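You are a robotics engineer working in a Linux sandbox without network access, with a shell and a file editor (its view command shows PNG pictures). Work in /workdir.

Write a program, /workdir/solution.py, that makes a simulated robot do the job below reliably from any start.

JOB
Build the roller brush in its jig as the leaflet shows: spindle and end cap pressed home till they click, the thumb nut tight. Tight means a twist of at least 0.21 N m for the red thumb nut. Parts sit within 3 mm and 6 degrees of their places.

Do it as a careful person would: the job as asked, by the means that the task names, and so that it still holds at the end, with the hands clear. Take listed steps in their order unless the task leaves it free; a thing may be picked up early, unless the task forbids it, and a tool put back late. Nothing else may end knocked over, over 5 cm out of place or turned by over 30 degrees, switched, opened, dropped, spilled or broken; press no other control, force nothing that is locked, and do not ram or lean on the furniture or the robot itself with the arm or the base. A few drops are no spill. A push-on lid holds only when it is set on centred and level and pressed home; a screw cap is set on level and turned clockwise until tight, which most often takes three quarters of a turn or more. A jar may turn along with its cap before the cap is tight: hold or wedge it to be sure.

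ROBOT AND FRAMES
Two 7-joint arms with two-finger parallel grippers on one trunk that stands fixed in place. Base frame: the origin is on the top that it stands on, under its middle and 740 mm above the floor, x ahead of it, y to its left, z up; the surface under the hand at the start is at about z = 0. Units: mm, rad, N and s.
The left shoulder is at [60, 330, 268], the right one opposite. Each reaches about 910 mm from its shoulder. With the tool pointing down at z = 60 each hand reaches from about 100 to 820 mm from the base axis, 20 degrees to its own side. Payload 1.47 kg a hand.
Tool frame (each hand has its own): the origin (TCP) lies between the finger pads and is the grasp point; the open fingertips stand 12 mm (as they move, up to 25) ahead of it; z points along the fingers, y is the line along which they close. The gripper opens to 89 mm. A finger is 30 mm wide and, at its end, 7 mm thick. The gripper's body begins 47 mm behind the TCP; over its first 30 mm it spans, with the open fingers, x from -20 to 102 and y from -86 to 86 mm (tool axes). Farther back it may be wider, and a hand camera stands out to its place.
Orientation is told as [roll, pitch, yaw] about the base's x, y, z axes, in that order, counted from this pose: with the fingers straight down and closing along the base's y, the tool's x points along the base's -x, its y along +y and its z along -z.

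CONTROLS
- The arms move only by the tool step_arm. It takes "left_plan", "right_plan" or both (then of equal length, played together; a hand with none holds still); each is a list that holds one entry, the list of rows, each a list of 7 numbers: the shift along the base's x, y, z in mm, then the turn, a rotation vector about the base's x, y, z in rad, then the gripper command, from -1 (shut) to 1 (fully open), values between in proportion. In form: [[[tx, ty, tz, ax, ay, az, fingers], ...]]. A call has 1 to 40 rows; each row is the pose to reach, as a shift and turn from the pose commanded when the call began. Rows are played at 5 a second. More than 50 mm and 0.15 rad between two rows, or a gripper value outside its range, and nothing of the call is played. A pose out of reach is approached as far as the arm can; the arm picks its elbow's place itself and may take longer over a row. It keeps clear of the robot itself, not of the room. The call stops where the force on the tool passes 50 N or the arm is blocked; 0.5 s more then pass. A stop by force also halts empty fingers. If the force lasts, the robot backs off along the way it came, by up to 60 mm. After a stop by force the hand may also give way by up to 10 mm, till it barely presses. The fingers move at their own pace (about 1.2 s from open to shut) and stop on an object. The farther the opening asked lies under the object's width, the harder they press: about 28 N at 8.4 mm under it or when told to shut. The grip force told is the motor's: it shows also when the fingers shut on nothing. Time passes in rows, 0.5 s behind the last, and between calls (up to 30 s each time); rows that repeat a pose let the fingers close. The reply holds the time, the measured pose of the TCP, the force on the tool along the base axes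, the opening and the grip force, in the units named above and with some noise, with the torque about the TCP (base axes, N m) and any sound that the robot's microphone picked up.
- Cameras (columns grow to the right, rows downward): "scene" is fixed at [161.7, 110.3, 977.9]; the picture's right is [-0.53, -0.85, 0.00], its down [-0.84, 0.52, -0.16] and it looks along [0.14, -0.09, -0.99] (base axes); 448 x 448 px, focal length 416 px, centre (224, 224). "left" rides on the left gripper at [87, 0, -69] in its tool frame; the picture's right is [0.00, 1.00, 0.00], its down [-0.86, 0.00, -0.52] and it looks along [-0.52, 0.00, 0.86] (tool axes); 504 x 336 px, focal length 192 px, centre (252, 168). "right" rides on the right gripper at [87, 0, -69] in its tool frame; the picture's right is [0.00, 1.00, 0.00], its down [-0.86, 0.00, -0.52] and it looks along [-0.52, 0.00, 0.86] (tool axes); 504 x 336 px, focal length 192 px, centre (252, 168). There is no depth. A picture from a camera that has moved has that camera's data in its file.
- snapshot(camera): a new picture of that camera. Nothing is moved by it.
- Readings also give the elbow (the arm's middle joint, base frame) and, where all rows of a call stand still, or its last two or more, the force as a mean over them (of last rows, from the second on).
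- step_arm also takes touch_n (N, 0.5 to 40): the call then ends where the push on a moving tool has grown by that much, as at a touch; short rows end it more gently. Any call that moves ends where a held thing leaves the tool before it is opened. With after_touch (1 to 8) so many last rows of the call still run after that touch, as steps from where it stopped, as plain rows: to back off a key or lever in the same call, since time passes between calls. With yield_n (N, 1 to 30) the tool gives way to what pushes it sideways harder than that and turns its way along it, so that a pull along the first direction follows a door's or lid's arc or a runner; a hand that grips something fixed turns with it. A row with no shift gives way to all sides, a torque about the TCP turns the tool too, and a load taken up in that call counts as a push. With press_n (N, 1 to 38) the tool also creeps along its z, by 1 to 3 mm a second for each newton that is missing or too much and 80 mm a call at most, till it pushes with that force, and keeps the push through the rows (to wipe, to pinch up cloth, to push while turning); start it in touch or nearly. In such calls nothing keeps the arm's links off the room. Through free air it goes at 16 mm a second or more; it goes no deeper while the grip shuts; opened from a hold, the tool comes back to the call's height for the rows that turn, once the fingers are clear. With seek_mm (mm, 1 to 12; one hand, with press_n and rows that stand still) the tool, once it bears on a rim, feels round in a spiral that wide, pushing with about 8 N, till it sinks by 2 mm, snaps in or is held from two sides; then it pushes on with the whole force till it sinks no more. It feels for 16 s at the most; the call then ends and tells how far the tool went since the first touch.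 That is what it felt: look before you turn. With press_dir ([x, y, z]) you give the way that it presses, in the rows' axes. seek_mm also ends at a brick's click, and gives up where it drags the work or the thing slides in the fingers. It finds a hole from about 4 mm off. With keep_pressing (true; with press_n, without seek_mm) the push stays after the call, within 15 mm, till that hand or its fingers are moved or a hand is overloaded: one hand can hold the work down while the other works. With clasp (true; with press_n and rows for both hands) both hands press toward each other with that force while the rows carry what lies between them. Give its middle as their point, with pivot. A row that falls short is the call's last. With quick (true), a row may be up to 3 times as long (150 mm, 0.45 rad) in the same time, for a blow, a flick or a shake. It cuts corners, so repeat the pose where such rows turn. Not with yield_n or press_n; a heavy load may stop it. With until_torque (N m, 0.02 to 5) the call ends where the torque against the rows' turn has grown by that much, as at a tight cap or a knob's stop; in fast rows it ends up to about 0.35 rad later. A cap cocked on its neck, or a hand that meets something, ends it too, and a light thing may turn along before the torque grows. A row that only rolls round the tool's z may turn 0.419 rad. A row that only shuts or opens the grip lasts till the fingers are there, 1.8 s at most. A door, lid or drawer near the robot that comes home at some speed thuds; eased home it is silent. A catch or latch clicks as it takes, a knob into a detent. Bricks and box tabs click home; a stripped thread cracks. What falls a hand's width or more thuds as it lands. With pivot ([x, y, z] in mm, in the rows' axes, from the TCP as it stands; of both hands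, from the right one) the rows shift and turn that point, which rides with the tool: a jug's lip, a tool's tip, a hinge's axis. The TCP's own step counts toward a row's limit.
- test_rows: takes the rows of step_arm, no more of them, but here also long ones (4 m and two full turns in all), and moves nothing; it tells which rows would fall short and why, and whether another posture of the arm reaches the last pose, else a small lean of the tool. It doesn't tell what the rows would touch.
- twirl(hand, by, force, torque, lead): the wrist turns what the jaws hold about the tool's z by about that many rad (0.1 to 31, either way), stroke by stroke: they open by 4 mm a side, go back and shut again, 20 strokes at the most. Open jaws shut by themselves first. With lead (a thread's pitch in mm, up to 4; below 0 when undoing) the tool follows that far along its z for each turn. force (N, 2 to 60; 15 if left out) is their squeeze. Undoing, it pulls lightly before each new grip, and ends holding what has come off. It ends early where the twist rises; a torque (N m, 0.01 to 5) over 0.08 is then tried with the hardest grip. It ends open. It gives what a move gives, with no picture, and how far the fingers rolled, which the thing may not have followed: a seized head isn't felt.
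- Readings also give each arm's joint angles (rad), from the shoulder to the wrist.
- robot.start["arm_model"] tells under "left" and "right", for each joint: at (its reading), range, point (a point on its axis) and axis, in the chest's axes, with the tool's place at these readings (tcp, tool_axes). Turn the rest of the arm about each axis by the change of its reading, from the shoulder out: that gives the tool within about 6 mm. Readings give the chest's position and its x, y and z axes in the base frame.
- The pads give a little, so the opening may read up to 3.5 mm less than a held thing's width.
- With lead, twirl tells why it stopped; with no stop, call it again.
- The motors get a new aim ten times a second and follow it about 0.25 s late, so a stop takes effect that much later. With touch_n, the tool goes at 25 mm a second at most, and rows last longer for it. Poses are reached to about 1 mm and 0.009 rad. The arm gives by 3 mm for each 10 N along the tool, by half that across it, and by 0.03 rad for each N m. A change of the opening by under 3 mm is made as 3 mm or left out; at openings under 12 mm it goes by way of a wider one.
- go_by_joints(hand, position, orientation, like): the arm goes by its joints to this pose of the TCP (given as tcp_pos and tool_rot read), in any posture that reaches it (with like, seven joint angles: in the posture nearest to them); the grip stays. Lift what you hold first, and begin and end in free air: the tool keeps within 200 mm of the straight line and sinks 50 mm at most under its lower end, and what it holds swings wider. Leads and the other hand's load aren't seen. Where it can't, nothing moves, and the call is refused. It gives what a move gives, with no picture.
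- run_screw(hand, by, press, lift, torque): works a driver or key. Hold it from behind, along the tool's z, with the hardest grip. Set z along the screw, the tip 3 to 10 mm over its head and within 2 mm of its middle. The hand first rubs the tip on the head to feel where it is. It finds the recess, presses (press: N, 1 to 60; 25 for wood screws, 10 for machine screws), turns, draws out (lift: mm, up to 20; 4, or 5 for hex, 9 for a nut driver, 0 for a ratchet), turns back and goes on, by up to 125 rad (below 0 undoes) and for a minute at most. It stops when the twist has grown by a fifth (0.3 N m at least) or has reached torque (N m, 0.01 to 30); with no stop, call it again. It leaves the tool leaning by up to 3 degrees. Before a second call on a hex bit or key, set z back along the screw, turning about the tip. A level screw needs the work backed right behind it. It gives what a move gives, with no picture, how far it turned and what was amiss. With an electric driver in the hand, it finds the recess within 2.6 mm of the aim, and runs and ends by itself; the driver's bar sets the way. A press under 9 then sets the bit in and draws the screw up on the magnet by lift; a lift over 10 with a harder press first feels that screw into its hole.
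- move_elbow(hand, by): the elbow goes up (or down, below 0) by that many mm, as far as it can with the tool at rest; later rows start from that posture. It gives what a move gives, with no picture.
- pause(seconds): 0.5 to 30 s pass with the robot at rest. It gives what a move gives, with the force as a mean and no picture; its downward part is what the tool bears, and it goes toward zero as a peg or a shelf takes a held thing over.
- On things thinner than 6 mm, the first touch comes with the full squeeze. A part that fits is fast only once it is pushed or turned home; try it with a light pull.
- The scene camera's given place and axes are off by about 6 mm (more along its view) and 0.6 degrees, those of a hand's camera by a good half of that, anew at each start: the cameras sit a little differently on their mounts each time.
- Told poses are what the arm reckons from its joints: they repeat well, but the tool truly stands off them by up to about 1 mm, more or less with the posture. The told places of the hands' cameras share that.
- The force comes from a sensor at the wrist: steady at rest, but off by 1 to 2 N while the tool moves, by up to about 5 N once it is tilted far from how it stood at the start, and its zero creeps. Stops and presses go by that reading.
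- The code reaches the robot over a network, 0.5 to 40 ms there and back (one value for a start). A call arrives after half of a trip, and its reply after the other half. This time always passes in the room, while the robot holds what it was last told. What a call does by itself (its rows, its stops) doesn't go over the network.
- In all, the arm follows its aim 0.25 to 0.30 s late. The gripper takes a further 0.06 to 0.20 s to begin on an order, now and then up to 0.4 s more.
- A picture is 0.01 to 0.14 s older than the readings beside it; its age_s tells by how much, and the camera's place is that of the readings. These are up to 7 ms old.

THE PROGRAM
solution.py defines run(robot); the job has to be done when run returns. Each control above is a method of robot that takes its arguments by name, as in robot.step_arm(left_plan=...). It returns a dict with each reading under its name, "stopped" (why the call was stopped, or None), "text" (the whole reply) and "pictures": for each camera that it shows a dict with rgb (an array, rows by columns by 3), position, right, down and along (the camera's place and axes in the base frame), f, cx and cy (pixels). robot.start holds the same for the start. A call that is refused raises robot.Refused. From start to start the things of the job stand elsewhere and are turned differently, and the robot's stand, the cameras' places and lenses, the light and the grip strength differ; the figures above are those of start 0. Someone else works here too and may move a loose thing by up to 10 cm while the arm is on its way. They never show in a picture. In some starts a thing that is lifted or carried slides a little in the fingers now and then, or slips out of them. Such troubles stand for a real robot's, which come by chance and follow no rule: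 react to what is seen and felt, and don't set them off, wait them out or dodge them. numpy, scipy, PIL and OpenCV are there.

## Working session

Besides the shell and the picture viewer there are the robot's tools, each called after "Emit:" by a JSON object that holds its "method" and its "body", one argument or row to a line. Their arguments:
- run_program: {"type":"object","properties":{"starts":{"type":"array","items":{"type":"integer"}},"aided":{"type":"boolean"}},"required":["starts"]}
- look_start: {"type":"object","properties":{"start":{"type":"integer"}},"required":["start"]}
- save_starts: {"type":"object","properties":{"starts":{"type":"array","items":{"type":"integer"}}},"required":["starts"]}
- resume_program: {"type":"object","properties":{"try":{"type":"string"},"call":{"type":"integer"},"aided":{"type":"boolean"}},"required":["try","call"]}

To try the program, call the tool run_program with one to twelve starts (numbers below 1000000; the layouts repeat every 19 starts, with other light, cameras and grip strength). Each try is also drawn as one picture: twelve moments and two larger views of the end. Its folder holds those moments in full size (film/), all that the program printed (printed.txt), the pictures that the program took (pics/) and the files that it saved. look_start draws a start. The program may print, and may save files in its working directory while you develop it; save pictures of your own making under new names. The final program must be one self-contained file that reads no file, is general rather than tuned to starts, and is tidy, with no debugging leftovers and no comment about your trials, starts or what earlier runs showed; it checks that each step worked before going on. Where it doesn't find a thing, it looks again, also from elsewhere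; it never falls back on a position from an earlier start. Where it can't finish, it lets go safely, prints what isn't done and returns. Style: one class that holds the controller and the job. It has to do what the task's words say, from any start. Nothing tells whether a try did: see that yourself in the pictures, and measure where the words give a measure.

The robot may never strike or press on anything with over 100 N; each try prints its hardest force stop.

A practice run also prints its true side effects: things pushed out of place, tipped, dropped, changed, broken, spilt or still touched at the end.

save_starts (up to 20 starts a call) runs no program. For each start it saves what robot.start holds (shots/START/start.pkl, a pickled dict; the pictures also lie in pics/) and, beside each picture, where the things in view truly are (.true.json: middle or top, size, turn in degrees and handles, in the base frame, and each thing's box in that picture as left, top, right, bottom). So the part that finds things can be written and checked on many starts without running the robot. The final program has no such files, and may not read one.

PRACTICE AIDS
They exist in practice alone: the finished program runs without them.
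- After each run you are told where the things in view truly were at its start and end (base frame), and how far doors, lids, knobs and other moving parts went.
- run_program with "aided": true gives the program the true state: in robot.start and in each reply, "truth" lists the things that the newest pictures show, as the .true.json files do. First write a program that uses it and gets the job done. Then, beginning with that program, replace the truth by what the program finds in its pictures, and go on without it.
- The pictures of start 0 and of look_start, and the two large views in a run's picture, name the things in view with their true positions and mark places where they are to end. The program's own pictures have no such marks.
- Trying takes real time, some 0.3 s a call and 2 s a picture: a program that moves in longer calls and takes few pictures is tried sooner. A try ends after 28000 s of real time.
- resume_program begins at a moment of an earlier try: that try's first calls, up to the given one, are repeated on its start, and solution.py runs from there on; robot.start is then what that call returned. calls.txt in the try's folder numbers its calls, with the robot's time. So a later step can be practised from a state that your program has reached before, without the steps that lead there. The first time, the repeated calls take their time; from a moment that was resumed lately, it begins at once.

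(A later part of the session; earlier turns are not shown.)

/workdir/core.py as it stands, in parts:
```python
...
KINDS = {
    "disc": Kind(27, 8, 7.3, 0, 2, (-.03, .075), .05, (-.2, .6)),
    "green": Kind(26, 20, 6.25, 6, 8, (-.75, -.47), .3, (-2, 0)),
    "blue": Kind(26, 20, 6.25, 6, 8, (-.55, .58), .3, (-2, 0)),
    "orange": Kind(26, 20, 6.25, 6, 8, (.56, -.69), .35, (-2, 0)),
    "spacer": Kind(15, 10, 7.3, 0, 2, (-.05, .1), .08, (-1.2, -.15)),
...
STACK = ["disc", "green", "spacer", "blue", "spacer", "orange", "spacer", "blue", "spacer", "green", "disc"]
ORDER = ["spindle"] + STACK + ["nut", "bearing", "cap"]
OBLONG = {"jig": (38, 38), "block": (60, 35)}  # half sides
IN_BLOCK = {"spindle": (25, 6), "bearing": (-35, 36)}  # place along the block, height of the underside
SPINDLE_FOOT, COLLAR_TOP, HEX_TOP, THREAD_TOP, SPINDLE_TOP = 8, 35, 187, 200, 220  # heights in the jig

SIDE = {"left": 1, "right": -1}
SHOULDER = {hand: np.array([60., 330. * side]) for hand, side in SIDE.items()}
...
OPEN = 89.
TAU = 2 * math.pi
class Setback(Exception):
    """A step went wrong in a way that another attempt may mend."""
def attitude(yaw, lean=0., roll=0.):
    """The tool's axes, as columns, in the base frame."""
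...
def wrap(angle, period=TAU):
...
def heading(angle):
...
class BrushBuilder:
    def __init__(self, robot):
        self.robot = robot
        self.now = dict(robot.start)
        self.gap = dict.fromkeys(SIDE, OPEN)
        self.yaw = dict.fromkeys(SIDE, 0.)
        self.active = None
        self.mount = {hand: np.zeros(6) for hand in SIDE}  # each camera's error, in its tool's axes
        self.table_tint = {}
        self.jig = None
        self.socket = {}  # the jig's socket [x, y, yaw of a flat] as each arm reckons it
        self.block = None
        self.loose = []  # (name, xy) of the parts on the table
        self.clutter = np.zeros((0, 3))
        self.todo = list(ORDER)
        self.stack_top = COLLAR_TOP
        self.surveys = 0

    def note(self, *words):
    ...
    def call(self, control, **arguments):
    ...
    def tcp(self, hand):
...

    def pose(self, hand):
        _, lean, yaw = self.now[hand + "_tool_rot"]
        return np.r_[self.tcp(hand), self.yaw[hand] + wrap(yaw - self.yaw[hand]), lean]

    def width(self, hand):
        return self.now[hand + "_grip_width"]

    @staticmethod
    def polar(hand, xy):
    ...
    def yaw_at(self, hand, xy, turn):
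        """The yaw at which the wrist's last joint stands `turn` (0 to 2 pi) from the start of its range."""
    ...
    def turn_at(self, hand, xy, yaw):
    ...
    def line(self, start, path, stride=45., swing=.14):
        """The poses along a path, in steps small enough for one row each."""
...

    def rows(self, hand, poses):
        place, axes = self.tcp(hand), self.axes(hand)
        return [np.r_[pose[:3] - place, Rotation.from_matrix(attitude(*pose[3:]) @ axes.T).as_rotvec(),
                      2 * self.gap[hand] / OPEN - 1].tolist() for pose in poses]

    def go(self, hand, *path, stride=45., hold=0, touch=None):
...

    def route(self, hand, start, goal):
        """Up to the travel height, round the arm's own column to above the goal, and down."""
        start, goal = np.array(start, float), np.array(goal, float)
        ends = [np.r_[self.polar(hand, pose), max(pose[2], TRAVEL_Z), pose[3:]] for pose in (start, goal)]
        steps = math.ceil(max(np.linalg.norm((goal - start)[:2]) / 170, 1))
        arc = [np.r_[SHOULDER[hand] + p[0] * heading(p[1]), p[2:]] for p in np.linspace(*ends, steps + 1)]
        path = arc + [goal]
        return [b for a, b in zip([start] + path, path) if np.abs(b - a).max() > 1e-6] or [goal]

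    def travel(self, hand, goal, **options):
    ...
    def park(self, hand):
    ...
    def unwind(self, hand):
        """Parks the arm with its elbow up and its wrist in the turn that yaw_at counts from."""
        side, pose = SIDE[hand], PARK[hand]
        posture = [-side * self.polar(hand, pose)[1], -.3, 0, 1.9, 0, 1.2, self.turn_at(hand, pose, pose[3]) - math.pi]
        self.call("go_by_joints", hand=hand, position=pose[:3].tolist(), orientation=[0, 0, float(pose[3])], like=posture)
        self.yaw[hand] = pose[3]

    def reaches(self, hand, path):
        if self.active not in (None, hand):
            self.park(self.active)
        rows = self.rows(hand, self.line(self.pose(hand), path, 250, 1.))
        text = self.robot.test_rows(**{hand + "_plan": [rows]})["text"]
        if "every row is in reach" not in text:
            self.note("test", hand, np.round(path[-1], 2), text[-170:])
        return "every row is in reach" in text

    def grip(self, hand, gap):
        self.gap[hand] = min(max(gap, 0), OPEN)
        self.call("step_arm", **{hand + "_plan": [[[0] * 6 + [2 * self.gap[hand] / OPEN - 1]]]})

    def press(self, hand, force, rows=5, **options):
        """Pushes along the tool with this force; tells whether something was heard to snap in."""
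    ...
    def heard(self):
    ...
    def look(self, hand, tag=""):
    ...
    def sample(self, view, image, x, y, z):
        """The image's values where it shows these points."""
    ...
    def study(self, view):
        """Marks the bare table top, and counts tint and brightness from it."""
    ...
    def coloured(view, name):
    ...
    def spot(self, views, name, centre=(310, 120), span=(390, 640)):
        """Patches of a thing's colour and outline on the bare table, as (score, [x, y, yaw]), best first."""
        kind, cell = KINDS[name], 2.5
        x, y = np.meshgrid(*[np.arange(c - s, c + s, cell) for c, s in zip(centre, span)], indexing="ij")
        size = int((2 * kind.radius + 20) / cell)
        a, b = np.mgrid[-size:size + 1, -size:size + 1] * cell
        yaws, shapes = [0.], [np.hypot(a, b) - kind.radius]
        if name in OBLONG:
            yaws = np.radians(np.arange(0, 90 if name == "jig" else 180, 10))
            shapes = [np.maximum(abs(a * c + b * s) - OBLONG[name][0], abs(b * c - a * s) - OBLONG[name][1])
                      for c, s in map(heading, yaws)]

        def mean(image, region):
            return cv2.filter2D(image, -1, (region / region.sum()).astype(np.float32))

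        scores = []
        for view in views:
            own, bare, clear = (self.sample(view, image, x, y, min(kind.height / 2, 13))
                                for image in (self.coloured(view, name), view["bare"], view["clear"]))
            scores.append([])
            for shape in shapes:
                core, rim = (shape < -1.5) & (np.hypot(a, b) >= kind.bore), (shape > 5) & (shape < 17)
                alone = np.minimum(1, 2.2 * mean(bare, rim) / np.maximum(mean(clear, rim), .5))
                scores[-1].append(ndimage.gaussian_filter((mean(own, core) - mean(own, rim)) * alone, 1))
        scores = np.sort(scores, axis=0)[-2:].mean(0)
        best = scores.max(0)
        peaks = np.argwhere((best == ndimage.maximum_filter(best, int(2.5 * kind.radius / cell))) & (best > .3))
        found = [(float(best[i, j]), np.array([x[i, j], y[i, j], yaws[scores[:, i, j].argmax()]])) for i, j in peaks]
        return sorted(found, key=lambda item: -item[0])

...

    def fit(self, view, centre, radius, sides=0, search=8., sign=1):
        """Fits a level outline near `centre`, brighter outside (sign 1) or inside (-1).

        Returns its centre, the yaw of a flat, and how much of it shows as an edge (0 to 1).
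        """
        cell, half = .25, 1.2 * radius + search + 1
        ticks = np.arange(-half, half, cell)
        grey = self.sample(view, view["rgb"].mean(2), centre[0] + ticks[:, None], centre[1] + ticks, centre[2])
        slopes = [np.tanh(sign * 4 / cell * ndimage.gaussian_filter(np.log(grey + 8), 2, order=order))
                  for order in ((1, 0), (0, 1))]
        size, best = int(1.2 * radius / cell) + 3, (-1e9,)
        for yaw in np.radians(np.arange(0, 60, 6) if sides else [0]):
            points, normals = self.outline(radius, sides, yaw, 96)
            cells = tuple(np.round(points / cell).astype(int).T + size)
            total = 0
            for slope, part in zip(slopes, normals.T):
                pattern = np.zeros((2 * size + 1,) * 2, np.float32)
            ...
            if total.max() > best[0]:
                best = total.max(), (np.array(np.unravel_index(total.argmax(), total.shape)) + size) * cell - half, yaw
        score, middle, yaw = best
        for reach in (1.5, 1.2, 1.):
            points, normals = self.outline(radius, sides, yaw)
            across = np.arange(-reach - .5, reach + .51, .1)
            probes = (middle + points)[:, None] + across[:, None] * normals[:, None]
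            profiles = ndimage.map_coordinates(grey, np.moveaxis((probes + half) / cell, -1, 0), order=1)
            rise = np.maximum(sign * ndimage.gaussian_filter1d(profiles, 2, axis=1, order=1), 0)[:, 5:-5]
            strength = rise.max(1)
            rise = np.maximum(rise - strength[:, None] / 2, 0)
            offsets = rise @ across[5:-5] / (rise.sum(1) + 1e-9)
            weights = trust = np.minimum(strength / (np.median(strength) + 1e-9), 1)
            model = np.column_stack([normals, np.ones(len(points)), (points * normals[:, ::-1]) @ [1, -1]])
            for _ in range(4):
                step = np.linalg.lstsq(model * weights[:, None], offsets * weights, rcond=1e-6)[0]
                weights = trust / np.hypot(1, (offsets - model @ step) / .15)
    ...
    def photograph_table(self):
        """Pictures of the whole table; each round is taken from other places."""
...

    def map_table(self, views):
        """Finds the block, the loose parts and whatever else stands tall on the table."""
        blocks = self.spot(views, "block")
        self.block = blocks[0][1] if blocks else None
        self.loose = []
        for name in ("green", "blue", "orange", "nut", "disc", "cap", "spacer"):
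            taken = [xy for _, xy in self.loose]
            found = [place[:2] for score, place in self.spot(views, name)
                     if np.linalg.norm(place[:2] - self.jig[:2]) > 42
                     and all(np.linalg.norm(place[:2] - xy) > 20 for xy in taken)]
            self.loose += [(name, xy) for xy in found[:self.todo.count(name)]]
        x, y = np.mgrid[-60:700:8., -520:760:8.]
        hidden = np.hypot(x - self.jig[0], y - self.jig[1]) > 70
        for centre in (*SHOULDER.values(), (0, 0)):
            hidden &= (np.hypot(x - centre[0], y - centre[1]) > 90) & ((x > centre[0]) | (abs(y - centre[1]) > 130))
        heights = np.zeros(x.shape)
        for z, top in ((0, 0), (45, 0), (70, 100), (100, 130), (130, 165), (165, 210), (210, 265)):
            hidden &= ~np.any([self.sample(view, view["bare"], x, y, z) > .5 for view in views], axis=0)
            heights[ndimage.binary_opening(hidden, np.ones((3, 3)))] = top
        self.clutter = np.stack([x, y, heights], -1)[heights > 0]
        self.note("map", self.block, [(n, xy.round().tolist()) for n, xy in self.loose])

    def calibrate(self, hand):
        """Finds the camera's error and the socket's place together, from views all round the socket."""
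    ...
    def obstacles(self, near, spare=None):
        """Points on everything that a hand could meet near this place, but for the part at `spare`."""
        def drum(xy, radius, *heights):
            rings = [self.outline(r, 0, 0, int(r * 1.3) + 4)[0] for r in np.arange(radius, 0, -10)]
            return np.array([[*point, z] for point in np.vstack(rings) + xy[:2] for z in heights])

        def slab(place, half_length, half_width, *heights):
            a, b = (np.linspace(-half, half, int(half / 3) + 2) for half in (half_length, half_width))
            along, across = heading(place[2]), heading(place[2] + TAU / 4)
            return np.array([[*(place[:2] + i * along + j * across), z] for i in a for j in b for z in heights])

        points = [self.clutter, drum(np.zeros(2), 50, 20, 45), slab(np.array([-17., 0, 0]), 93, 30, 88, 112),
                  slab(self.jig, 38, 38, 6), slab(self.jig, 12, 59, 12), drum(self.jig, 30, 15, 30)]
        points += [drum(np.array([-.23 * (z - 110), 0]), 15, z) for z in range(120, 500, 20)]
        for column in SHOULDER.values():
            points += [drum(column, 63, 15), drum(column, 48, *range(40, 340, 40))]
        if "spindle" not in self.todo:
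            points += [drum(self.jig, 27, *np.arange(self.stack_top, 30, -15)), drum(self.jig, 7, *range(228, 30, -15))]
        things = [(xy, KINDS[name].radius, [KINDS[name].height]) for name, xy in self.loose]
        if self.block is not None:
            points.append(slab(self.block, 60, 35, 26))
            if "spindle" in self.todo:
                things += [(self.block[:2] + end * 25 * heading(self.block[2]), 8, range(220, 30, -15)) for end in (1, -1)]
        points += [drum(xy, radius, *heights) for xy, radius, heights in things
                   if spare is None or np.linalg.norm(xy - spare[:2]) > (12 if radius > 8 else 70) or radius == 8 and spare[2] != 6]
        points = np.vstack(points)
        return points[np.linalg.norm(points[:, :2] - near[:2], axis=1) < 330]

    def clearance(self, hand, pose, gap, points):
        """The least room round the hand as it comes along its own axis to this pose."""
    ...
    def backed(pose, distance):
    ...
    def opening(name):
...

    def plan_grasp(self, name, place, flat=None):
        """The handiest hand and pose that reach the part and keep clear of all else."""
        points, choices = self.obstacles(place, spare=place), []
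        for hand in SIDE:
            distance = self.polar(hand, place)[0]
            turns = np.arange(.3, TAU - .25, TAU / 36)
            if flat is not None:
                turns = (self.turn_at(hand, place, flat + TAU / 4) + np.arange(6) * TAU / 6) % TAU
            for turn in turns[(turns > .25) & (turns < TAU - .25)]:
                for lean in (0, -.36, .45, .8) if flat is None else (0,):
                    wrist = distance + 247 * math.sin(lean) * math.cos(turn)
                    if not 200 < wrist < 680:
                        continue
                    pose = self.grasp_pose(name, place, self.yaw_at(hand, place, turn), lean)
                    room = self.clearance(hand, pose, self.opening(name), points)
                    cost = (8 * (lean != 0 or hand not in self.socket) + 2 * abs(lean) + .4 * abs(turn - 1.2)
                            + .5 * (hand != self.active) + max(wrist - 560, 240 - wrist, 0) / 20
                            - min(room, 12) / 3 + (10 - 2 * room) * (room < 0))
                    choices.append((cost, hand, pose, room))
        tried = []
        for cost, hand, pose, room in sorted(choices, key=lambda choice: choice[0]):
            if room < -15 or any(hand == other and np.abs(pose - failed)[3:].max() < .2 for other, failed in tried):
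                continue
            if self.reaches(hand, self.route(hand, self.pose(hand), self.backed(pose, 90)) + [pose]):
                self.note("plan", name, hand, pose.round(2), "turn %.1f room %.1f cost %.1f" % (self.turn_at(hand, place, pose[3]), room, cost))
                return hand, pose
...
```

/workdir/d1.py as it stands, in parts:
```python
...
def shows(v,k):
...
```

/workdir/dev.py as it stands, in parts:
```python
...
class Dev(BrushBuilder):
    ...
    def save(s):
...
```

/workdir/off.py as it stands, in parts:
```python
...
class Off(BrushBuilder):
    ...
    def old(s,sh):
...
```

View /workdir/v/a.png

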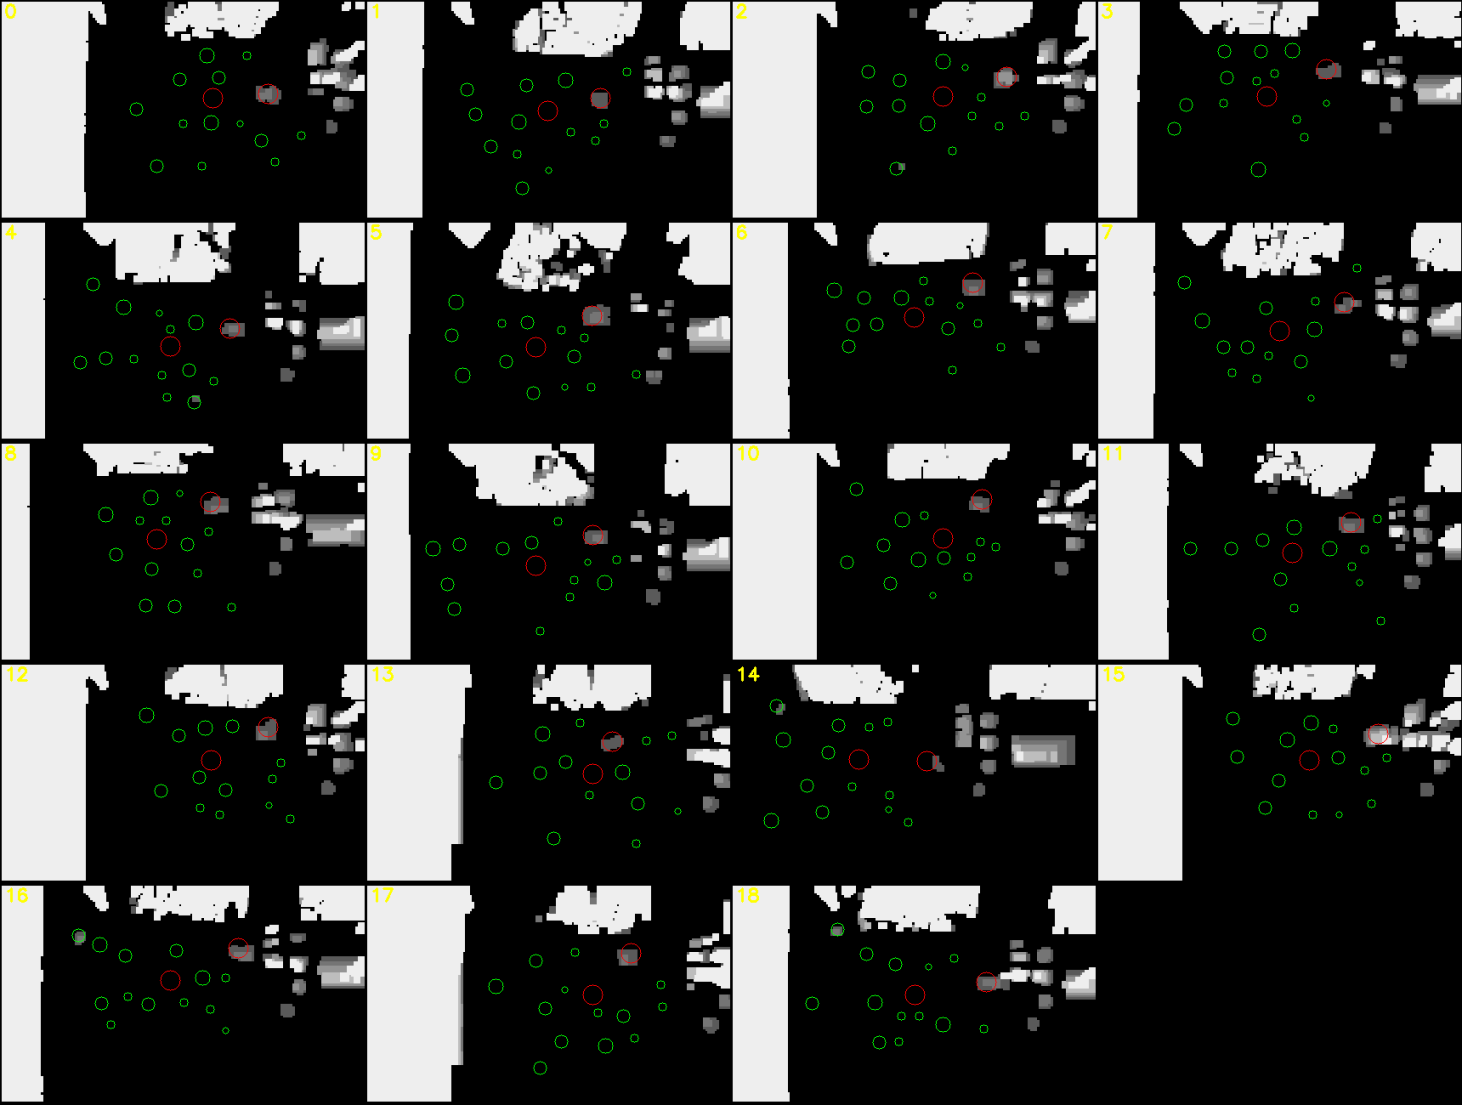

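```bash
cd /workdir && cat > ed.py <<'EOF'
import re
def sub(old,new,f='core.py'):
    s=open(f).read(); assert s.count(old)==1,(s.count(old),old[:60]); open(f,'w').write(s.replace(old,new))
def method(name,new,f='core.py'):
    """replace a whole method (with its decorator)"""
    s=open(f).read()
    m=re.search(r'(    @staticmethod\n)?    def %s\(.*?(?=\n    (?:def |@|# -----)|\n\n\S|\Z)'%name,s,re.S); assert m,name
    open(f,'w').write(s[:m.start()]+new.strip('\n')+'\n'+s[m.end():])
EOF
python3 - <<'EOF'
from ed import *
sub('''OBLONG = {"jig": (38, 38), "block": (60, 35)}  # half sides
IN_BLOCK = {"spindle": (25, 6), "bearing": (-35, 36)}  # place along the block, height of the underside
''','''OBLONG = {"jig": [(38, 38), (12, 59)], "block": [(60, 35)]}  # half sides of their rectangles
# Place along the block, height of the underside, and radius and height of the steel rim that shows.
IN_BLOCK = {"spindle": (25, 6, 12, 31), "bearing": (-35, 36, 11, 43)}
''')
sub('''kind, cell = KINDS[name], 2.5''','''kind, cell = KINDS[name], 4. if name in OBLONG else 2.5''')
sub('''            yaws = np.radians(np.arange(0, 90 if name == "jig" else 180, 10))
            shapes = [np.maximum(abs(a * c + b * s) - OBLONG[name][0], abs(b * c - a * s) - OBLONG[name][1])
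                      for c, s in map(heading, yaws)]
''','''            yaws = np.radians(np.arange(0, 180, 10))
            shapes = [np.min([np.maximum(abs(a * c + b * s) - length, abs(b * c - a * s) - width)
                              for length, width in OBLONG[name]], axis=0) for c, s in map(heading, yaws)]
''')
sub('''min(kind.height / 2, 13))''','''7 if name == "jig" else kind.height / 2)''')
sub('''def fit(self, view, centre, radius, sides=0, search=8., sign=1):
        """Fits a level outline near `centre`, brighter outside (sign 1) or inside (-1).
''','''def fit(self, view, centre, radius, sides=0, search=8., image=None):
        """Fits a level outline near `centre` that is brighter outside, in the picture or in `image`.
''')
sub('''        grey = self.sample(view, view["rgb"].mean(2), centre[0] + ticks[:, None], centre[1] + ticks, centre[2])
        slopes = [np.tanh(sign * 4 / cell''','''        image = view["rgb"].mean(2) if image is None else image
        grey = self.sample(view, image, centre[0] + ticks[:, None], centre[1] + ticks, centre[2])
        slopes = [np.tanh(4 / cell''')
sub('np.maximum(sign * ndimage','np.maximum(ndimage')
method('map_table','''
    def find_block(self, views, *region):
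        """Sets the block's place, with its yaw pointing at the spindle's end; tells whether it was seen."""
        found = self.spot(views, "block", *region)
        if not found or found[0][0] < .55:
            return False

        def steel(place):
            name = "spindle" if "spindle" in self.todo else "bearing"
            x, y = place[:2] + IN_BLOCK[name][0] * heading(place[2])
            heights = np.arange(60., 120, 4) if name == "spindle" else np.array([43.])
            around = np.arange(-4., 5, 2)[:, None] * (1 if name == "spindle" else 2)
            return np.mean([self.sample(view, self.coloured(view, name), x + around, y + side * around, heights)
                            for view in views for side in (1, -1)])

        self.block = max((found[0][1] + [0, 0, turn] for turn in (0, math.pi)), key=steel)
        return True

    def map_table(self, views):
        """Finds the block, the loose parts and whatever else stands tall on the table."""
        self.find_block(views)
        self.loose = []
        for name in ("green", "blue", "orange", "nut", "disc", "cap", "spacer"):
            taken = [xy for _, xy in self.loose]
            found = [place[:2] for score, place in self.spot(views, name)
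                     if np.linalg.norm(place[:2] - self.jig[:2]) > 42
                     and all(np.linalg.norm(place[:2] - xy) > 20 for xy in taken)]
            self.loose += [(name, xy) for xy in found[:self.todo.count(name)]]
        x, y = np.mgrid[-60:700:8., -520:760:8.]
        hidden = (x > 60) | (abs(y) > 460)
        known = [(xy, 45) for _, xy in self.loose] + [(xy, 90) for xy in (*SHOULDER.values(), (0, 0), self.jig)]
        for centre, radius in known + [(self.block, 70)] * (self.block is not None):
            hidden &= np.hypot(x - centre[0], y - centre[1]) > radius
        open_table = [cv2.morphologyEx((view["bare"] & (cv2.blur(view["tint"][..., 1], (7, 7)) < .018)).astype(np.uint8),
                                       cv2.MORPH_OPEN, np.ones((5, 5))) for view in views]
        heights = np.zeros(x.shape)
        for z, top in ((0, 0), (45, 0), (70, 100), (100, 130), (130, 165), (165, 210), (210, 265)):
            hidden &= ~np.any([self.sample(view, mask, x, y, z) > .5 for view, mask in zip(views, open_table)], axis=0)
            heights[ndimage.binary_opening(hidden, np.ones((3, 3)))] = top
        heights = ndimage.grey_closing(heights, 11)
        self.clutter = np.stack([x, y, heights], -1)[heights > 0]
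        self.note("map", self.block, [(n, xy.round().tolist()) for n, xy in self.loose])
''')
sub('''        things = [(xy, KINDS[name].radius, [KINDS[name].height]) for name, xy in self.loose]
        if self.block is not None:
            points.append(slab(self.block, 60, 35, 26))
            if "spindle" in self.todo:
                things += [(self.block[:2] + end * 25 * heading(self.block[2]), 8, range(220, 30, -15)) for end in (1, -1)]
        points += [drum(xy, radius, *heights) for xy, radius, heights in things
                   if spare is None or np.linalg.norm(xy - spare[:2]) > (12 if radius > 8 else 70) or radius == 8 and spare[2] != 6]
''','''        things = [(xy, KINDS[name].radius, [KINDS[name].height]) for name, xy in self.loose]
        if self.block is not None:
            points.append(slab(self.block, 60, 35, 26))
            things.append((self.in_block("bearing"), 11, [43]))
            if "spindle" in self.todo:
                things.append((self.in_block("spindle"), 8, range(220, 30, -15)))
        points += [drum(xy, radius, *heights) for xy, radius, heights in things
                   if spare is None or np.linalg.norm(xy[:2] - spare[:2]) > 15]
''')
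method('go','''
    def play(self, hand, rows, touch=None):
        """Plays rows of shifts and turns. With `touch` (N) a contact ends them, and True is returned."""
        plan = [[*map(float, row), 2 * self.gap[hand] / OPEN - 1] for row in rows]
        stopped = self.call("step_arm", **{hand + "_plan": [plan]}, **({"touch_n": touch} if touch else {}))["stopped"]
        if stopped:
            self.note("stopped", stopped[:90], self.tcp(hand), self.now[hand + "_ft_force"], self.now[hand + "_torque"])
        if stopped and not (touch and "force" in stopped):
            raise Setback(f"the {hand} arm stopped: {stopped}")
        return bool(stopped)

    def go(self, hand, *path, hold=0):
        poses = self.line(self.pose(hand), path)
        poses += poses[-1:] * hold
        for first in range(0, len(poses), 40):
            self.play(hand, self.rows(hand, poses[first:first + 40]))
        error = np.abs(self.pose(hand) - poses[-1])
        if error[:3].max() > 8 or error[3:].max() > .1:
            raise Setback(f"the {hand} arm fell short")

    def nudge(self, hand, x=0., y=0., z=0., turn=0., stride=45., hold=0, touch=None):
        """A straight move from where the hand was last sent."""
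        change = np.array([x, y, z, 0, 0, turn])
        rows = self.line(np.zeros(6), [change], stride)
        return self.play(hand, rows + rows[-1:] * hold, touch)
''')
method('settle','''
    def aim(self, hand, point, target):
        """Brings a point that rides with the tool (in its axes) over a target."""
        for _ in range(5):
            error = target[:2] - (self.tcp(hand) + self.axes(hand) @ point)[:2]
            self.note("aim", error.round(2))
            if np.linalg.norm(error) < .35:
                return
            self.nudge(hand, *error)
''')
method('shift','')
method('rows','''
    def rows(self, hand, poses):
        place, axes = self.tcp(hand), self.axes(hand)
        return [np.r_[pose[:3] - place, Rotation.from_matrix(attitude(*pose[3:]) @ axes.T).as_rotvec()] for pose in poses]
''')
method('pose','''
    def pose(self, hand):
        """The hand's pose, its yaw counted on through the wrist's whole range."""
        _, lean, yaw = self.now[hand + "_tool_rot"]
        rough = self.yaw_at(hand, self.tcp(hand), self.now[hand + "_joint angles"][6] + math.pi)
        return np.r_[self.tcp(hand), rough + wrap(yaw - rough), lean]
''')
sub('''        self.yaw = dict.fromkeys(SIDE, 0.)
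''','')
sub('''        self.yaw[hand] = pose[3]
''','')
sub('''        rows = self.rows(hand, self.line(self.pose(hand), path, 250, 1.))
''','''        rows = [[*map(float, row), 1] for row in self.rows(hand, self.line(self.pose(hand), path, 250, 1.))]
''')
sub('''        self.call("step_arm", **{hand + "_plan": [[[0] * 6 + [2 * self.gap[hand] / OPEN - 1]]]})
''','''        self.nudge(hand)
''')
sub('''    def plan_grasp(self''','''    def in_block(self, name):
        along, underside = IN_BLOCK[name][:2]
        return np.r_[self.block[:2] + along * heading(self.block[2]), underside]

    def plan_grasp(self''')
s=open('core.py').read()
s=s.replace('\n\n\n    def route','\n\n    def route')
s+='''
    # ---------------------------------------------------------------- picking

    def survey(self):
        self.map_table(self.photograph_table())

    def expected(self, name):
        """Where the underside of the next part of this kind should be."""
        for _ in range(3):
            places = [xy for other, xy in self.loose if other == name]
            if name in IN_BLOCK and self.block is not None:
                return self.in_block(name)
            if places:
                return np.r_[min(places, key=lambda xy: np.linalg.norm(xy - self.jig[:2])), 0]
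            self.survey()
        raise Setback(f"no {name} is to be seen")

    def forget(self, place):
        self.loose = [(name, xy) for name, xy in self.loose if np.linalg.norm(xy - place[:2]) > 15]

    def steel_rim(self, view, name, place):
        """The place of the spindle or the bearing, by its steel rim on the wood."""
        radius, height = IN_BLOCK[name][2:]
        redness = 100 * np.exp(view["tint"][..., 0] - view["tint"][..., 1])
        centre, _, score = self.fit(view, np.r_[place[:2], height], radius, image=redness)
        return np.r_[centre[:2], place[2]] if score > .2 else None

    def sight(self, hand, name, place):
        """Looks for the part from close by. Returns where it is now, or None."""
        view, kind = self.study(self.look(hand, "sight " + name)), KINDS[name]
        if name in IN_BLOCK:
            return self.steel_rim(view, name, self.in_block(name)) if self.find_block([view], place, (200, 200)) else None
        self.forget(place)
        spots = self.spot([view], name, place, (160, 160))
        self.note("spots", [(round(s, 2), p[:2]) for s, p in spots])
        found = [spot[:2] for score, spot in spots if score > .6 and np.linalg.norm(spot[:2] - self.jig[:2]) > 42
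                 and all(np.linalg.norm(spot[:2] - xy) > 15 for _, xy in self.loose)]
        if not found:
            return None
        xy = min(found, key=lambda xy: np.linalg.norm(xy - place[:2]))
        centre, _, score = self.fit(view, np.r_[xy, kind.height], kind.bore or kind.radius, kind.sides, search=6)
        self.loose.append((name, centre[:2]))
        return np.r_[centre[:2], 0]

    def pick(self, name):
        """Grips a part of this kind. Returns the hand, and the middle of the part's underside in its axes."""
        kind = KINDS[name]
        for _ in range(6):
            place = self.expected(name)
            hand, pose = self.plan_grasp(name, place, self.block[2] if name == "spindle" else None)
            self.gap[hand] = self.opening(name)
            self.travel(hand, self.backed(pose, 90), hold=1)
            seen = self.sight(hand, name, place)
            if seen is None:
                self.survey()
            elif np.linalg.norm(seen - place) < 10:
                break
        else:
            raise Setback(f"the {name} isn't where it was seen")
        pose[:3] += seen - place
        self.go(hand, self.backed(pose, 45 if name == "spindle" else 30))
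        if self.nudge(hand, *(pose[:3] - self.tcp(hand)), touch=6) and self.tcp(hand)[2] > pose[2] + 3:
            self.go(hand, self.backed(pose, 90))
            self.survey()
            raise Setback(f"something is in the way of the {name}")
        if name == "spindle":
            closer = self.steel_rim(self.study(self.look(hand, "collar")), name, seen)
            seen = seen if closer is None else closer
        self.grip(hand, 2 * kind.radius - 10)
        held = (seen - self.tcp(hand)) @ self.axes(hand)
        self.note("gripped", name, self.width(hand), held.round(2), self.pose(hand).round(2))
        if not -3 < self.width(hand) - 2 * kind.radius < 1.2:
            self.grip(hand, self.opening(name))
            self.go(hand, self.backed(pose, 90))
            raise Setback(f"the fingers didn't close on the {name}")
        self.forget(seen)
        return hand, held * [1, 0, 1]

    def set_aside(self, hand, name, held):
        """Puts the held part down on a free spot from which an upright hand can take it to the jig."""
        start, kind = self.pose(hand), KINDS[name]
        taker = hand if hand in self.socket else next(iter(self.socket))
        spots = [np.array([x, y, 0.]) for x in range(160, 460, 30) for y in range(-240, 520, 30)
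                 if all(270 < self.polar(arm, (x, y))[0] < 600 for arm in (hand, taker))]
        away = self.backed(start, 90)
        for spot in sorted(spots, key=lambda spot: np.linalg.norm(spot[:2] - start[:2])):
            points = self.obstacles(spot)
            room = np.linalg.norm(points[:, :2] - spot[:2], axis=1)
            if np.any(room < np.where(points[:, 2] > 32, 110, kind.radius + 30)):
                continue
            yaw = self.yaw_at(hand, spot, self.turn_at(hand, start, start[3]))
            pose = np.r_[spot - attitude(yaw, start[4]) @ held, yaw, start[4]]
            above = pose + [0, 0, 30, 0, 0]
            if (self.clearance(hand, pose, self.opening(name), points) > 5
                    and self.reaches(hand, [away] + self.route(hand, away, above) + [pose])):
                break
        else:
            self.grip(hand, self.opening(name))
            raise Setback(f"there is no room to put the {name} down")
        self.note("aside", spot)
        self.go(hand, away, *self.route(hand, away, above))
        self.nudge(hand, z=-32, touch=4)
        self.grip(hand, self.opening(name))
        self.loose.append((name, spot[:2]))
        self.go(hand, self.backed(self.pose(hand), 60))

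    def fetch(self, name):
        """Picks a part so that an upright hand that reaches the jig holds it."""
        for _ in range(3):
            hand, held = self.pick(name)
            if hand in self.socket and abs(self.pose(hand)[4]) < .1:
                return hand, held
            self.set_aside(hand, name, held)
        raise Setback(f"the {name} can't be taken upright")

    # ---------------------------------------------------------------- assembly

    def underside(self, hand, held):
        return (self.tcp(hand) + self.axes(hand) @ held)[2]

    def over_socket(self, hand, held, height, yaw):
        return np.r_[np.r_[self.socket[hand][:2], height] - attitude(yaw) @ held, yaw, 0]

    def yaw_at_jig(self, hand, flat=None):
        """The yaw for work at the jig that is nearest to the present one; a flat at `flat` meets the socket's."""
        pose, socket = self.pose(hand), self.socket[hand]
        yaw = self.yaw_at(hand, socket, np.clip(self.turn_at(hand, socket, pose[3]), 1, 4.2))
        return yaw if flat is None else yaw + wrap(socket[2] - flat - (yaw - pose[3]), TAU / 6)

    def seat_spindle(self):
        hand, held = self.fetch("spindle")
        self.nudge(hand, z=30, stride=10)
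        yaw = self.yaw_at_jig(hand, self.pose(hand)[3] + TAU / 4)
        self.travel(hand, self.over_socket(hand, held, 50, yaw))
        self.look(hand, "held spindle")
        self.go(hand, self.over_socket(hand, held, 34, yaw), hold=1)
        self.aim(hand, held, self.socket[hand])
        self.nudge(hand, z=SPINDLE_FOOT - 3 - self.underside(hand, held), touch=8)
        self.note("spindle foot", self.underside(hand, held))
        if self.underside(hand, held) > SPINDLE_FOOT + 8:
            self.press(hand, 8, seek_mm=4)
        if not (self.heard() or self.press(hand, 20) or self.press(hand, 30)):
            raise Setback("the spindle didn't click")
        self.let_go(hand, "spindle")

    def let_go(self, hand, name):
        self.grip(hand, self.opening(name))
        self.note("released", name, self.tcp(hand), [l for l in self.now["text"].split("\\n") if "heard" in l])
        self.nudge(hand, z=265 - self.tcp(hand)[2], hold=1)
        self.look(hand, "after " + name)

    def inspect(self, hand, name, held):
        """Measures how the part sits in the fingers. Returns that place, and the yaw of a flat of its hole."""
        kind, view = KINDS[name], self.look(hand, "held " + name)
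        top = view["tcp"] + view["axes"] @ held + [0, 0, kind.height]
        centre, flat, score = self.fit(view, top, kind.bore or kind.radius, kind.sides, search=6)
        moved = (centre - top) @ view["axes"]
        self.note("inspect", name, moved.round(2), self.width(hand))
        if score > .5 and abs(moved[1]) < 1 and name not in ("bearing", "cap"):
            held = held + [moved[0], 0, 0]
        return held, flat if kind.sides else None

    def put_on(self, name, depth):
        """Fetches a part and threads it on the spindle till its underside is at `depth` or it rests."""
        hand, held = self.fetch(name)
        if name == "bearing":
            self.nudge(hand, z=15, stride=5)
        self.travel(hand, self.over_socket(hand, held, SPINDLE_TOP + 14, self.yaw_at_jig(hand)), hold=1)
        held, flat = self.inspect(hand, name, held)
        self.go(hand, self.over_socket(hand, held, SPINDLE_TOP + 4, self.yaw_at_jig(hand, flat)), hold=1)
        self.aim(hand, held, self.socket[hand])
        depth = max(depth, 181 - held[2])
        self.nudge(hand, z=depth - self.underside(hand, held), touch=5 if name not in STACK else 9)
        self.note("threaded", name, self.underside(hand, held), depth, self.now[hand + "_ft_force"])
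        if self.underside(hand, held) > SPINDLE_TOP - 5:
            self.press(hand, 8, seek_mm=4)
        return hand, held

    def stack(self, name):
        hand, held = self.put_on(name, self.stack_top + 1)
        self.let_go(hand, name)
        self.stack_top += KINDS[name].height

    def screw_nut(self):
        hand, held = self.put_on("nut", THREAD_TOP - 6)
        for _ in range(4):
            reply = self.call("twirl", hand=hand, by=31, force=15, torque=.3, lead=1.25)
            self.note("twirl", reply["stopped"], self.tcp(hand), {k: v for k, v in reply.items() if not k.startswith(("left", "right", "chest", "text", "truth", "pict"))})
            if reply["stopped"]:
                self.note(reply["text"])
                break
        self.let_go(hand, "nut")
        self.stack_top += KINDS["nut"].height

    def seat_bearing(self):
        hand, held = self.put_on("bearing", self.stack_top - 2)
        self.press(hand, 10)
        self.note("bearing at", self.underside(hand, held))
        self.let_go(hand, "bearing")

    def press_cap(self):
        hand, held = self.put_on("cap", self.stack_top)
        if not (self.heard() or self.press(hand, 20) or self.press(hand, 30)):
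            raise Setback("the cap didn't click")
        self.note("cap at", self.underside(hand, held))
        self.let_go(hand, "cap")

    def prepare(self):
        for hand in SIDE:
            self.nudge(hand, z=340 - self.tcp(hand)[2])
        for hand in SIDE:
            self.unwind(hand)
        views = self.photograph_table()
        self.jig = self.spot(views, "jig")[0][1]
        self.map_table(views)
        for hand in ("right", "left"):
            if self.polar(hand, self.jig)[0] < 620:
                self.calibrate(hand)
        self.jig[2] = self.spot(views, "jig", self.jig, (100, 100))[0][1][2]
        self.map_table(views)

    def build(self):
        self.prepare()
        steps = {"spindle": self.seat_spindle, "nut": self.screw_nut, "bearing": self.seat_bearing, "cap": self.press_cap}
        while self.todo:
            name = self.todo[0]
            steps[name]() if name in steps else self.stack(name)
            self.todo.pop(0)
        self.park(self.active)
'''
open('core.py','w').write(s)
EOF
cat > r1.py <<'EOF'
def run(robot):
    b=Dev(robot)
    try: b.prepare()
    finally: b.save()
EOF
cat core.py dev.py r1.py > solution.py; python3 t1.py | cut -c1-150
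```

```text
0 13 maxerr 7 jig [(0.89, [356.0, 8.0, 0.0]), (0.58, [68.0, -320.0, 0.7])] block 0.71/0.51 [-5. -1.] 3 9.6s
1 13 maxerr 6 jig [(0.92, [308.0, 116.0, 0.0]), (0.57, [76.0, -316.0, 0.7])] block 0.74/0.48 [ 1. -4.] 2 10.1s
2 13 maxerr 4 jig [(0.92, [360.0, 12.0, 0.0]), (0.56, [76.0, -312.0, 0.7])] block 0.73/0.48 [-2.  1.] 0 9.9s
3 13 maxerr 8 jig [(0.87, [360.0, 160.0, 0.0]), (0.57, [76.0, -324.0, 0.3])] block 0.72/0.59 [-5.  2.] -1 10.0s
4 13 maxerr 6 jig [(0.9, [260.0, 156.0, 0.0]), (0.55, [76.0, 312.0, 2.4])] block 0.72/0.56 [-1.  6.] 3 9.2s
5 13 maxerr 9 jig [(0.92, [252.0, 160.0, 0.0]), (0.55, [72.0, 312.0, 2.3])] block 0.70/0.53 [-6.  0.] 0 9.4s
6 13 maxerr 7 jig [(0.81, [360.0, 112.0, 0.0]), (0.58, [80.0, -308.0, 0.9])] block 0.75/0.60 [6. 0.] 0 8.9s
7 13 maxerr 5 jig [(0.92, [312.0, 112.0, 0.0]), (0.59, [76.0, -312.0, 0.7])] block 0.74/0.49 [0. 0.] -5 9.1s
8 13 maxerr 5 jig [(0.89, [360.0, 208.0, 0.0]), (0.6, [80.0, -324.0, 0.3])] block 0.70/0.54 [ 3. -1.] 3 9.3s
9 13 maxerr 4 jig [(0.88, [264.0, 160.0, 0.0]), (0.56, [76.0, 308.0, 2.3])] block 0.74/0.52 [2. 0.] 0 9.2s
10 13 maxerr 3 jig [(0.91, [360.0, 12.0, 0.0]), (0.56, [76.0, -316.0, 0.7])] block 0.71/0.61 [ 5. -1.] 2 9.1s
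11 13 maxerr 5 jig [(0.91, [308.0, 60.0, 0.0]), (0.54, [540.0, -144.0, 1.4])] block 0.74/0.54 [0. 0.] 0 9.2s
12 13 maxerr 6 jig [(0.89, [360.0, 12.0, 0.0]), (0.57, [76.0, -304.0, 0.9])] block 0.75/0.49 [2. 2.] 0 9.2s
13 13 maxerr 10 jig [(0.92, [308.0, -40.0, 0.0]), (0.55, [64.0, -308.0, 1.4])] block 0.71/0.53 [-0. -2.] 0 9.5s
14 13 maxerr 10 jig [(0.92, [360.0, 308.0, 0.0]), (0.57, [84.0, -332.0, 0.2])] block 0.70/0.51 [-2. -2.] 3 9.6s
15 13 maxerr 4 jig [(0.91, [360.0, 8.0, 0.0]), (0.57, [68.0, -308.0, 0.9])] block 0.73/0.47 [ 0. -2.] 0 9.9s
16 13 maxerr 5 jig [(0.92, [360.0, 160.0, 0.0]), (0.59, [80.0, -316.0, 0.5])] block 0.70/0.46 [-1.  4.] -4 9.1s
17 13 maxerr 4 jig [(0.9, [308.0, -40.0, 0.0]), (0.6, [72.0, -312.0, 0.9])] block 0.73/0.54 [ 1. -2.] -3 9.6s
18 13 maxerr 9 jig [(0.91, [308.0, 112.0, 0.0]), (0.59, [84.0, -328.0, 0.2])] block 0.71/0.48 [3. 3.] 1 9.0s
```

View /workdir/v/a.png

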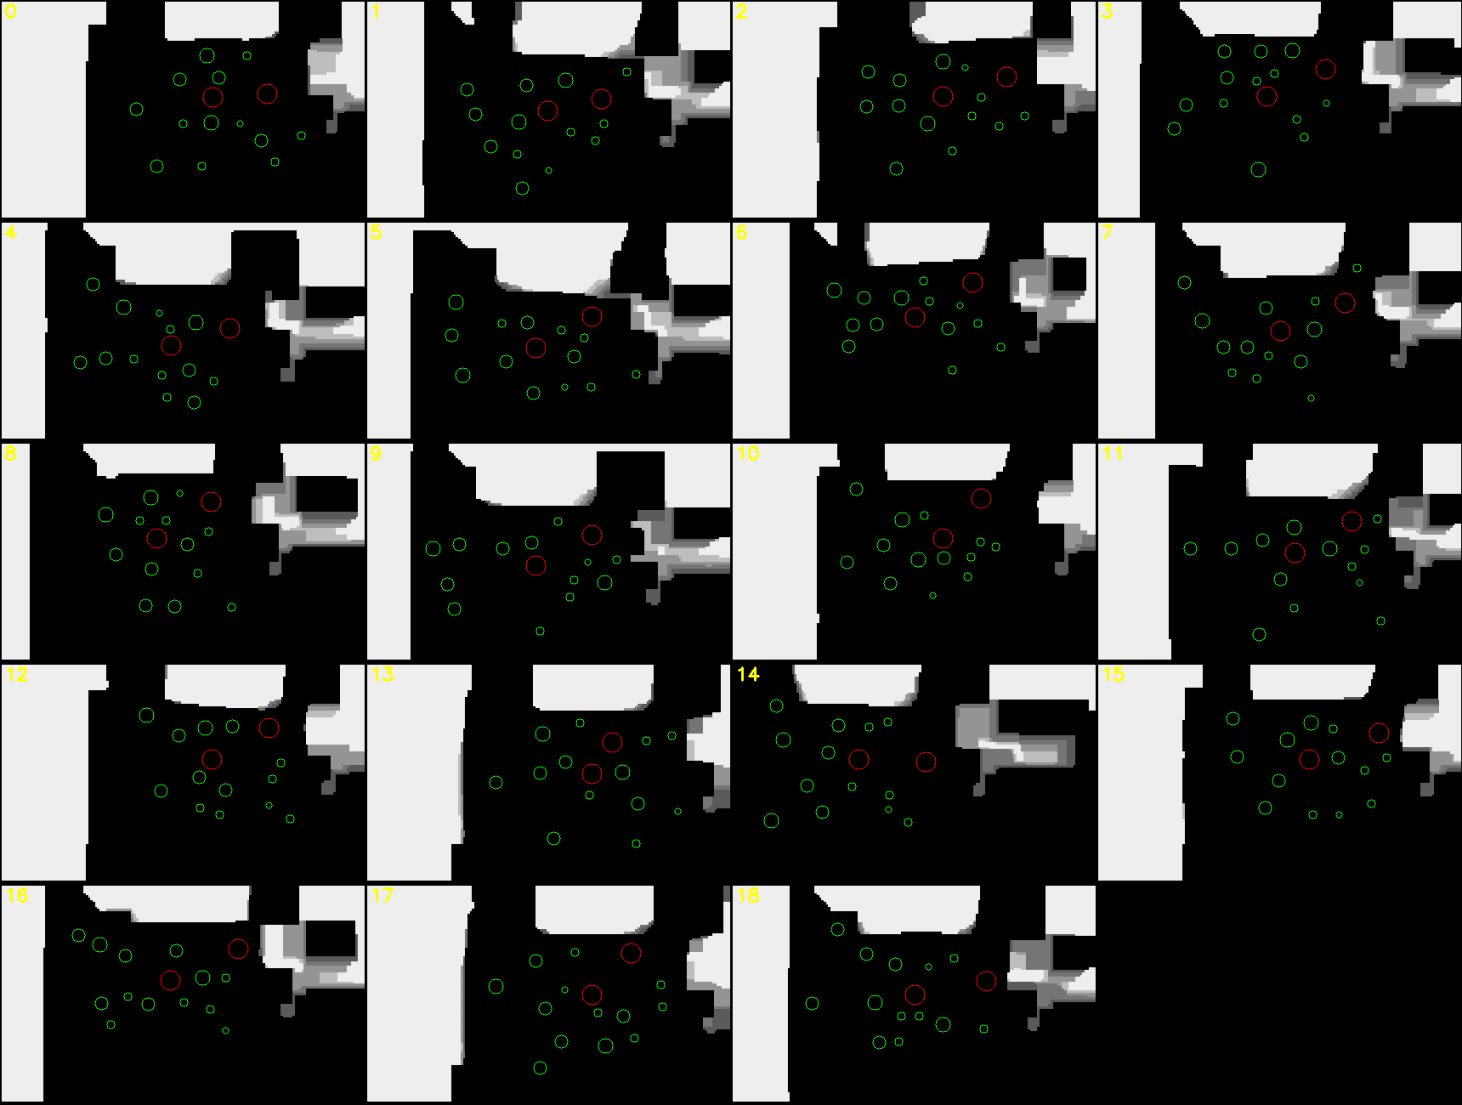

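```bash
cd /workdir && cat core.py dev.py r1.py > solution.py && python3 -c "import ast;ast.parse(open('solution.py').read())" && wc -l solution.py
```

```text
786 solution.py
```

Emit:
{"method": "run_program", "body": {
  "starts": [7,13],
  "aided": true
}}

```text
start 7: the program ran to its end; ended at 85 s after 63 calls; force stops 0; side effects: none; picture: runs/017_start7/film.png
truly, at the start (base frame, mm): guard disc middle [348.0, 385.0, 4.0], turned -115.0 degrees; green bristle ring middle [201.0, 36.0, 10.0], turned -105.0 degrees; brush spacer middle [164.0, 280.0, 5.0], turned -104.0 degrees; blue bristle ring middle [482.0, 445.0, 10.0], turned -55.0 degrees; brush spacer middle [417.0, -13.0, 5.0], turned 45.0 degrees; orange fin ring middle [392.0, 160.0, 10.0], turned -30.0 degrees; brush spacer middle [223.0, 151.0, 5.0], turned -68.0 degrees; blue bristle ring middle [256.0, 226.0, 10.0], turned 172.0 degrees; brush spacer middle [142.0, 193.0, 5.0], turned 145.0 degrees; green bristle ring middle [254.0, 309.0, 10.0], turned -109.0 degrees; guard disc middle [316.0, -10.0, 4.0], turned 116.0 degrees; ball bearing middle [409.0, -81.0, 40.0], turned -85.0 degrees; brush spindle middle [414.0, -141.0, 112.0], turned -85.0 degrees; black end cap middle [533.0, -158.0, 10.0], turned 54.0 degrees; roller brush leaflet middle [598.0, 114.0, 133.0], turned -88.0 degrees; dip tube middle [472.0, -250.0, 71.0], turned -90.0 degrees
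truly, at the end (base frame, mm): guard disc middle [348.0, 385.0, 4.0], turned -115.0 degrees; green bristle ring middle [201.0, 36.0, 10.0], turned -105.0 degrees; brush spacer middle [164.0, 280.0, 5.0], turned -104.0 degrees; blue bristle ring middle [482.0, 445.0, 10.0], turned -55.0 degrees; brush spacer middle [417.0, -13.0, 5.0], turned 45.0 degrees; orange fin ring middle [392.0, 160.0, 10.0], turned -30.0 degrees; brush spacer middle [223.0, 151.0, 5.0], turned -68.0 degrees; blue bristle ring middle [256.0, 226.0, 10.0], turned 172.0 degrees; brush spacer middle [142.0, 193.0, 5.0], turned 145.0 degrees; green bristle ring middle [254.0, 309.0, 10.0], turned -109.0 degrees; guard disc middle [316.0, -10.0, 4.0], turned 116.0 degrees; ball bearing middle [409.0, -81.0, 40.0], turned -85.0 degrees; black end cap middle [533.0, -158.0, 10.0], turned 54.0 degrees; spindle block middle [412.0, -116.0, 21.0], turned -85.0 degrees; roller brush leaflet middle [598.0, 114.0, 133.0], turned -88.0 degrees; green bottle middle [370.0, -340.0, 61.0], turned -90.0 degrees

start 13: the program ran to its end; ended at 77 s after 63 calls; force stops 0; side effects: none; picture: runs/017_start13/film.png
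truly, at the start (base frame, mm): guard disc middle [442.0, 136.0, 4.0], turned -135.0 degrees; green bristle ring middle [79.0, 97.0, 10.0], turned -170.0 degrees; brush spacer middle [425.0, -233.0, 5.0], turned 87.0 degrees; blue bristle ring middle [306.0, 145.0, 10.0], turned 8.0 degrees; brush spacer middle [233.0, -30.0, 5.0], turned -4.0 degrees; orange fin ring middle [351.0, 51.0, 10.0], turned 146.0 degrees; brush spacer middle [480.0, 5.0, 5.0], turned 84.0 degrees; blue bristle ring middle [209.0, -200.0, 10.0], turned -3.0 degrees; brush spacer middle [67.0, -194.0, 5.0], turned 129.0 degrees; green bristle ring middle [272.0, 300.0, 10.0], turned -51.0 degrees; guard disc middle [316.0, -146.0, 4.0], turned 158.0 degrees; ball bearing middle [409.0, -77.0, 40.0], turned -70.0 degrees; brush spindle middle [429.0, -133.0, 112.0], turned -70.0 degrees; red thumb nut middle [181.0, -342.0, 6.0], turned -150.0 degrees; black end cap middle [443.0, -322.0, 10.0], turned 109.0 degrees; spindle block middle [421.0, -110.0, 21.0], turned -70.0 degrees
truly, at the end (base frame, mm): guard disc middle [442.0, 136.0, 4.0], turned -135.0 degrees; green bristle ring middle [79.0, 97.0, 10.0], turned -170.0 degrees; brush spacer middle [425.0, -233.0, 5.0], turned 87.0 degrees; blue bristle ring middle [306.0, 145.0, 10.0], turned 8.0 degrees; brush spacer middle [233.0, -30.0, 5.0], turned -4.0 degrees; orange fin ring middle [351.0, 51.0, 10.0], turned 146.0 degrees; brush spacer middle [480.0, 5.0, 5.0], turned 84.0 degrees; blue bristle ring middle [209.0, -200.0, 10.0], turned -3.0 degrees; brush spacer middle [67.0, -194.0, 5.0], turned 129.0 degrees; green bristle ring middle [272.0, 300.0, 10.0], turned -51.0 degrees; guard disc middle [316.0, -146.0, 4.0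], turned 158.0 degrees; ball bearing middle [409.0, -77.0, 40.0], turned -70.0 degrees; brush spindle middle [429.0, -133.0, 112.0], turned -70.0 degrees; black end cap middle [443.0, -322.0, 10.0], turned 109.0 degrees; spindle block middle [421.0, -110.0, 21.0], turned -70.0 degrees; dip tube middle [358.0, -400.0, 71.0], turned -90.0 degrees
```

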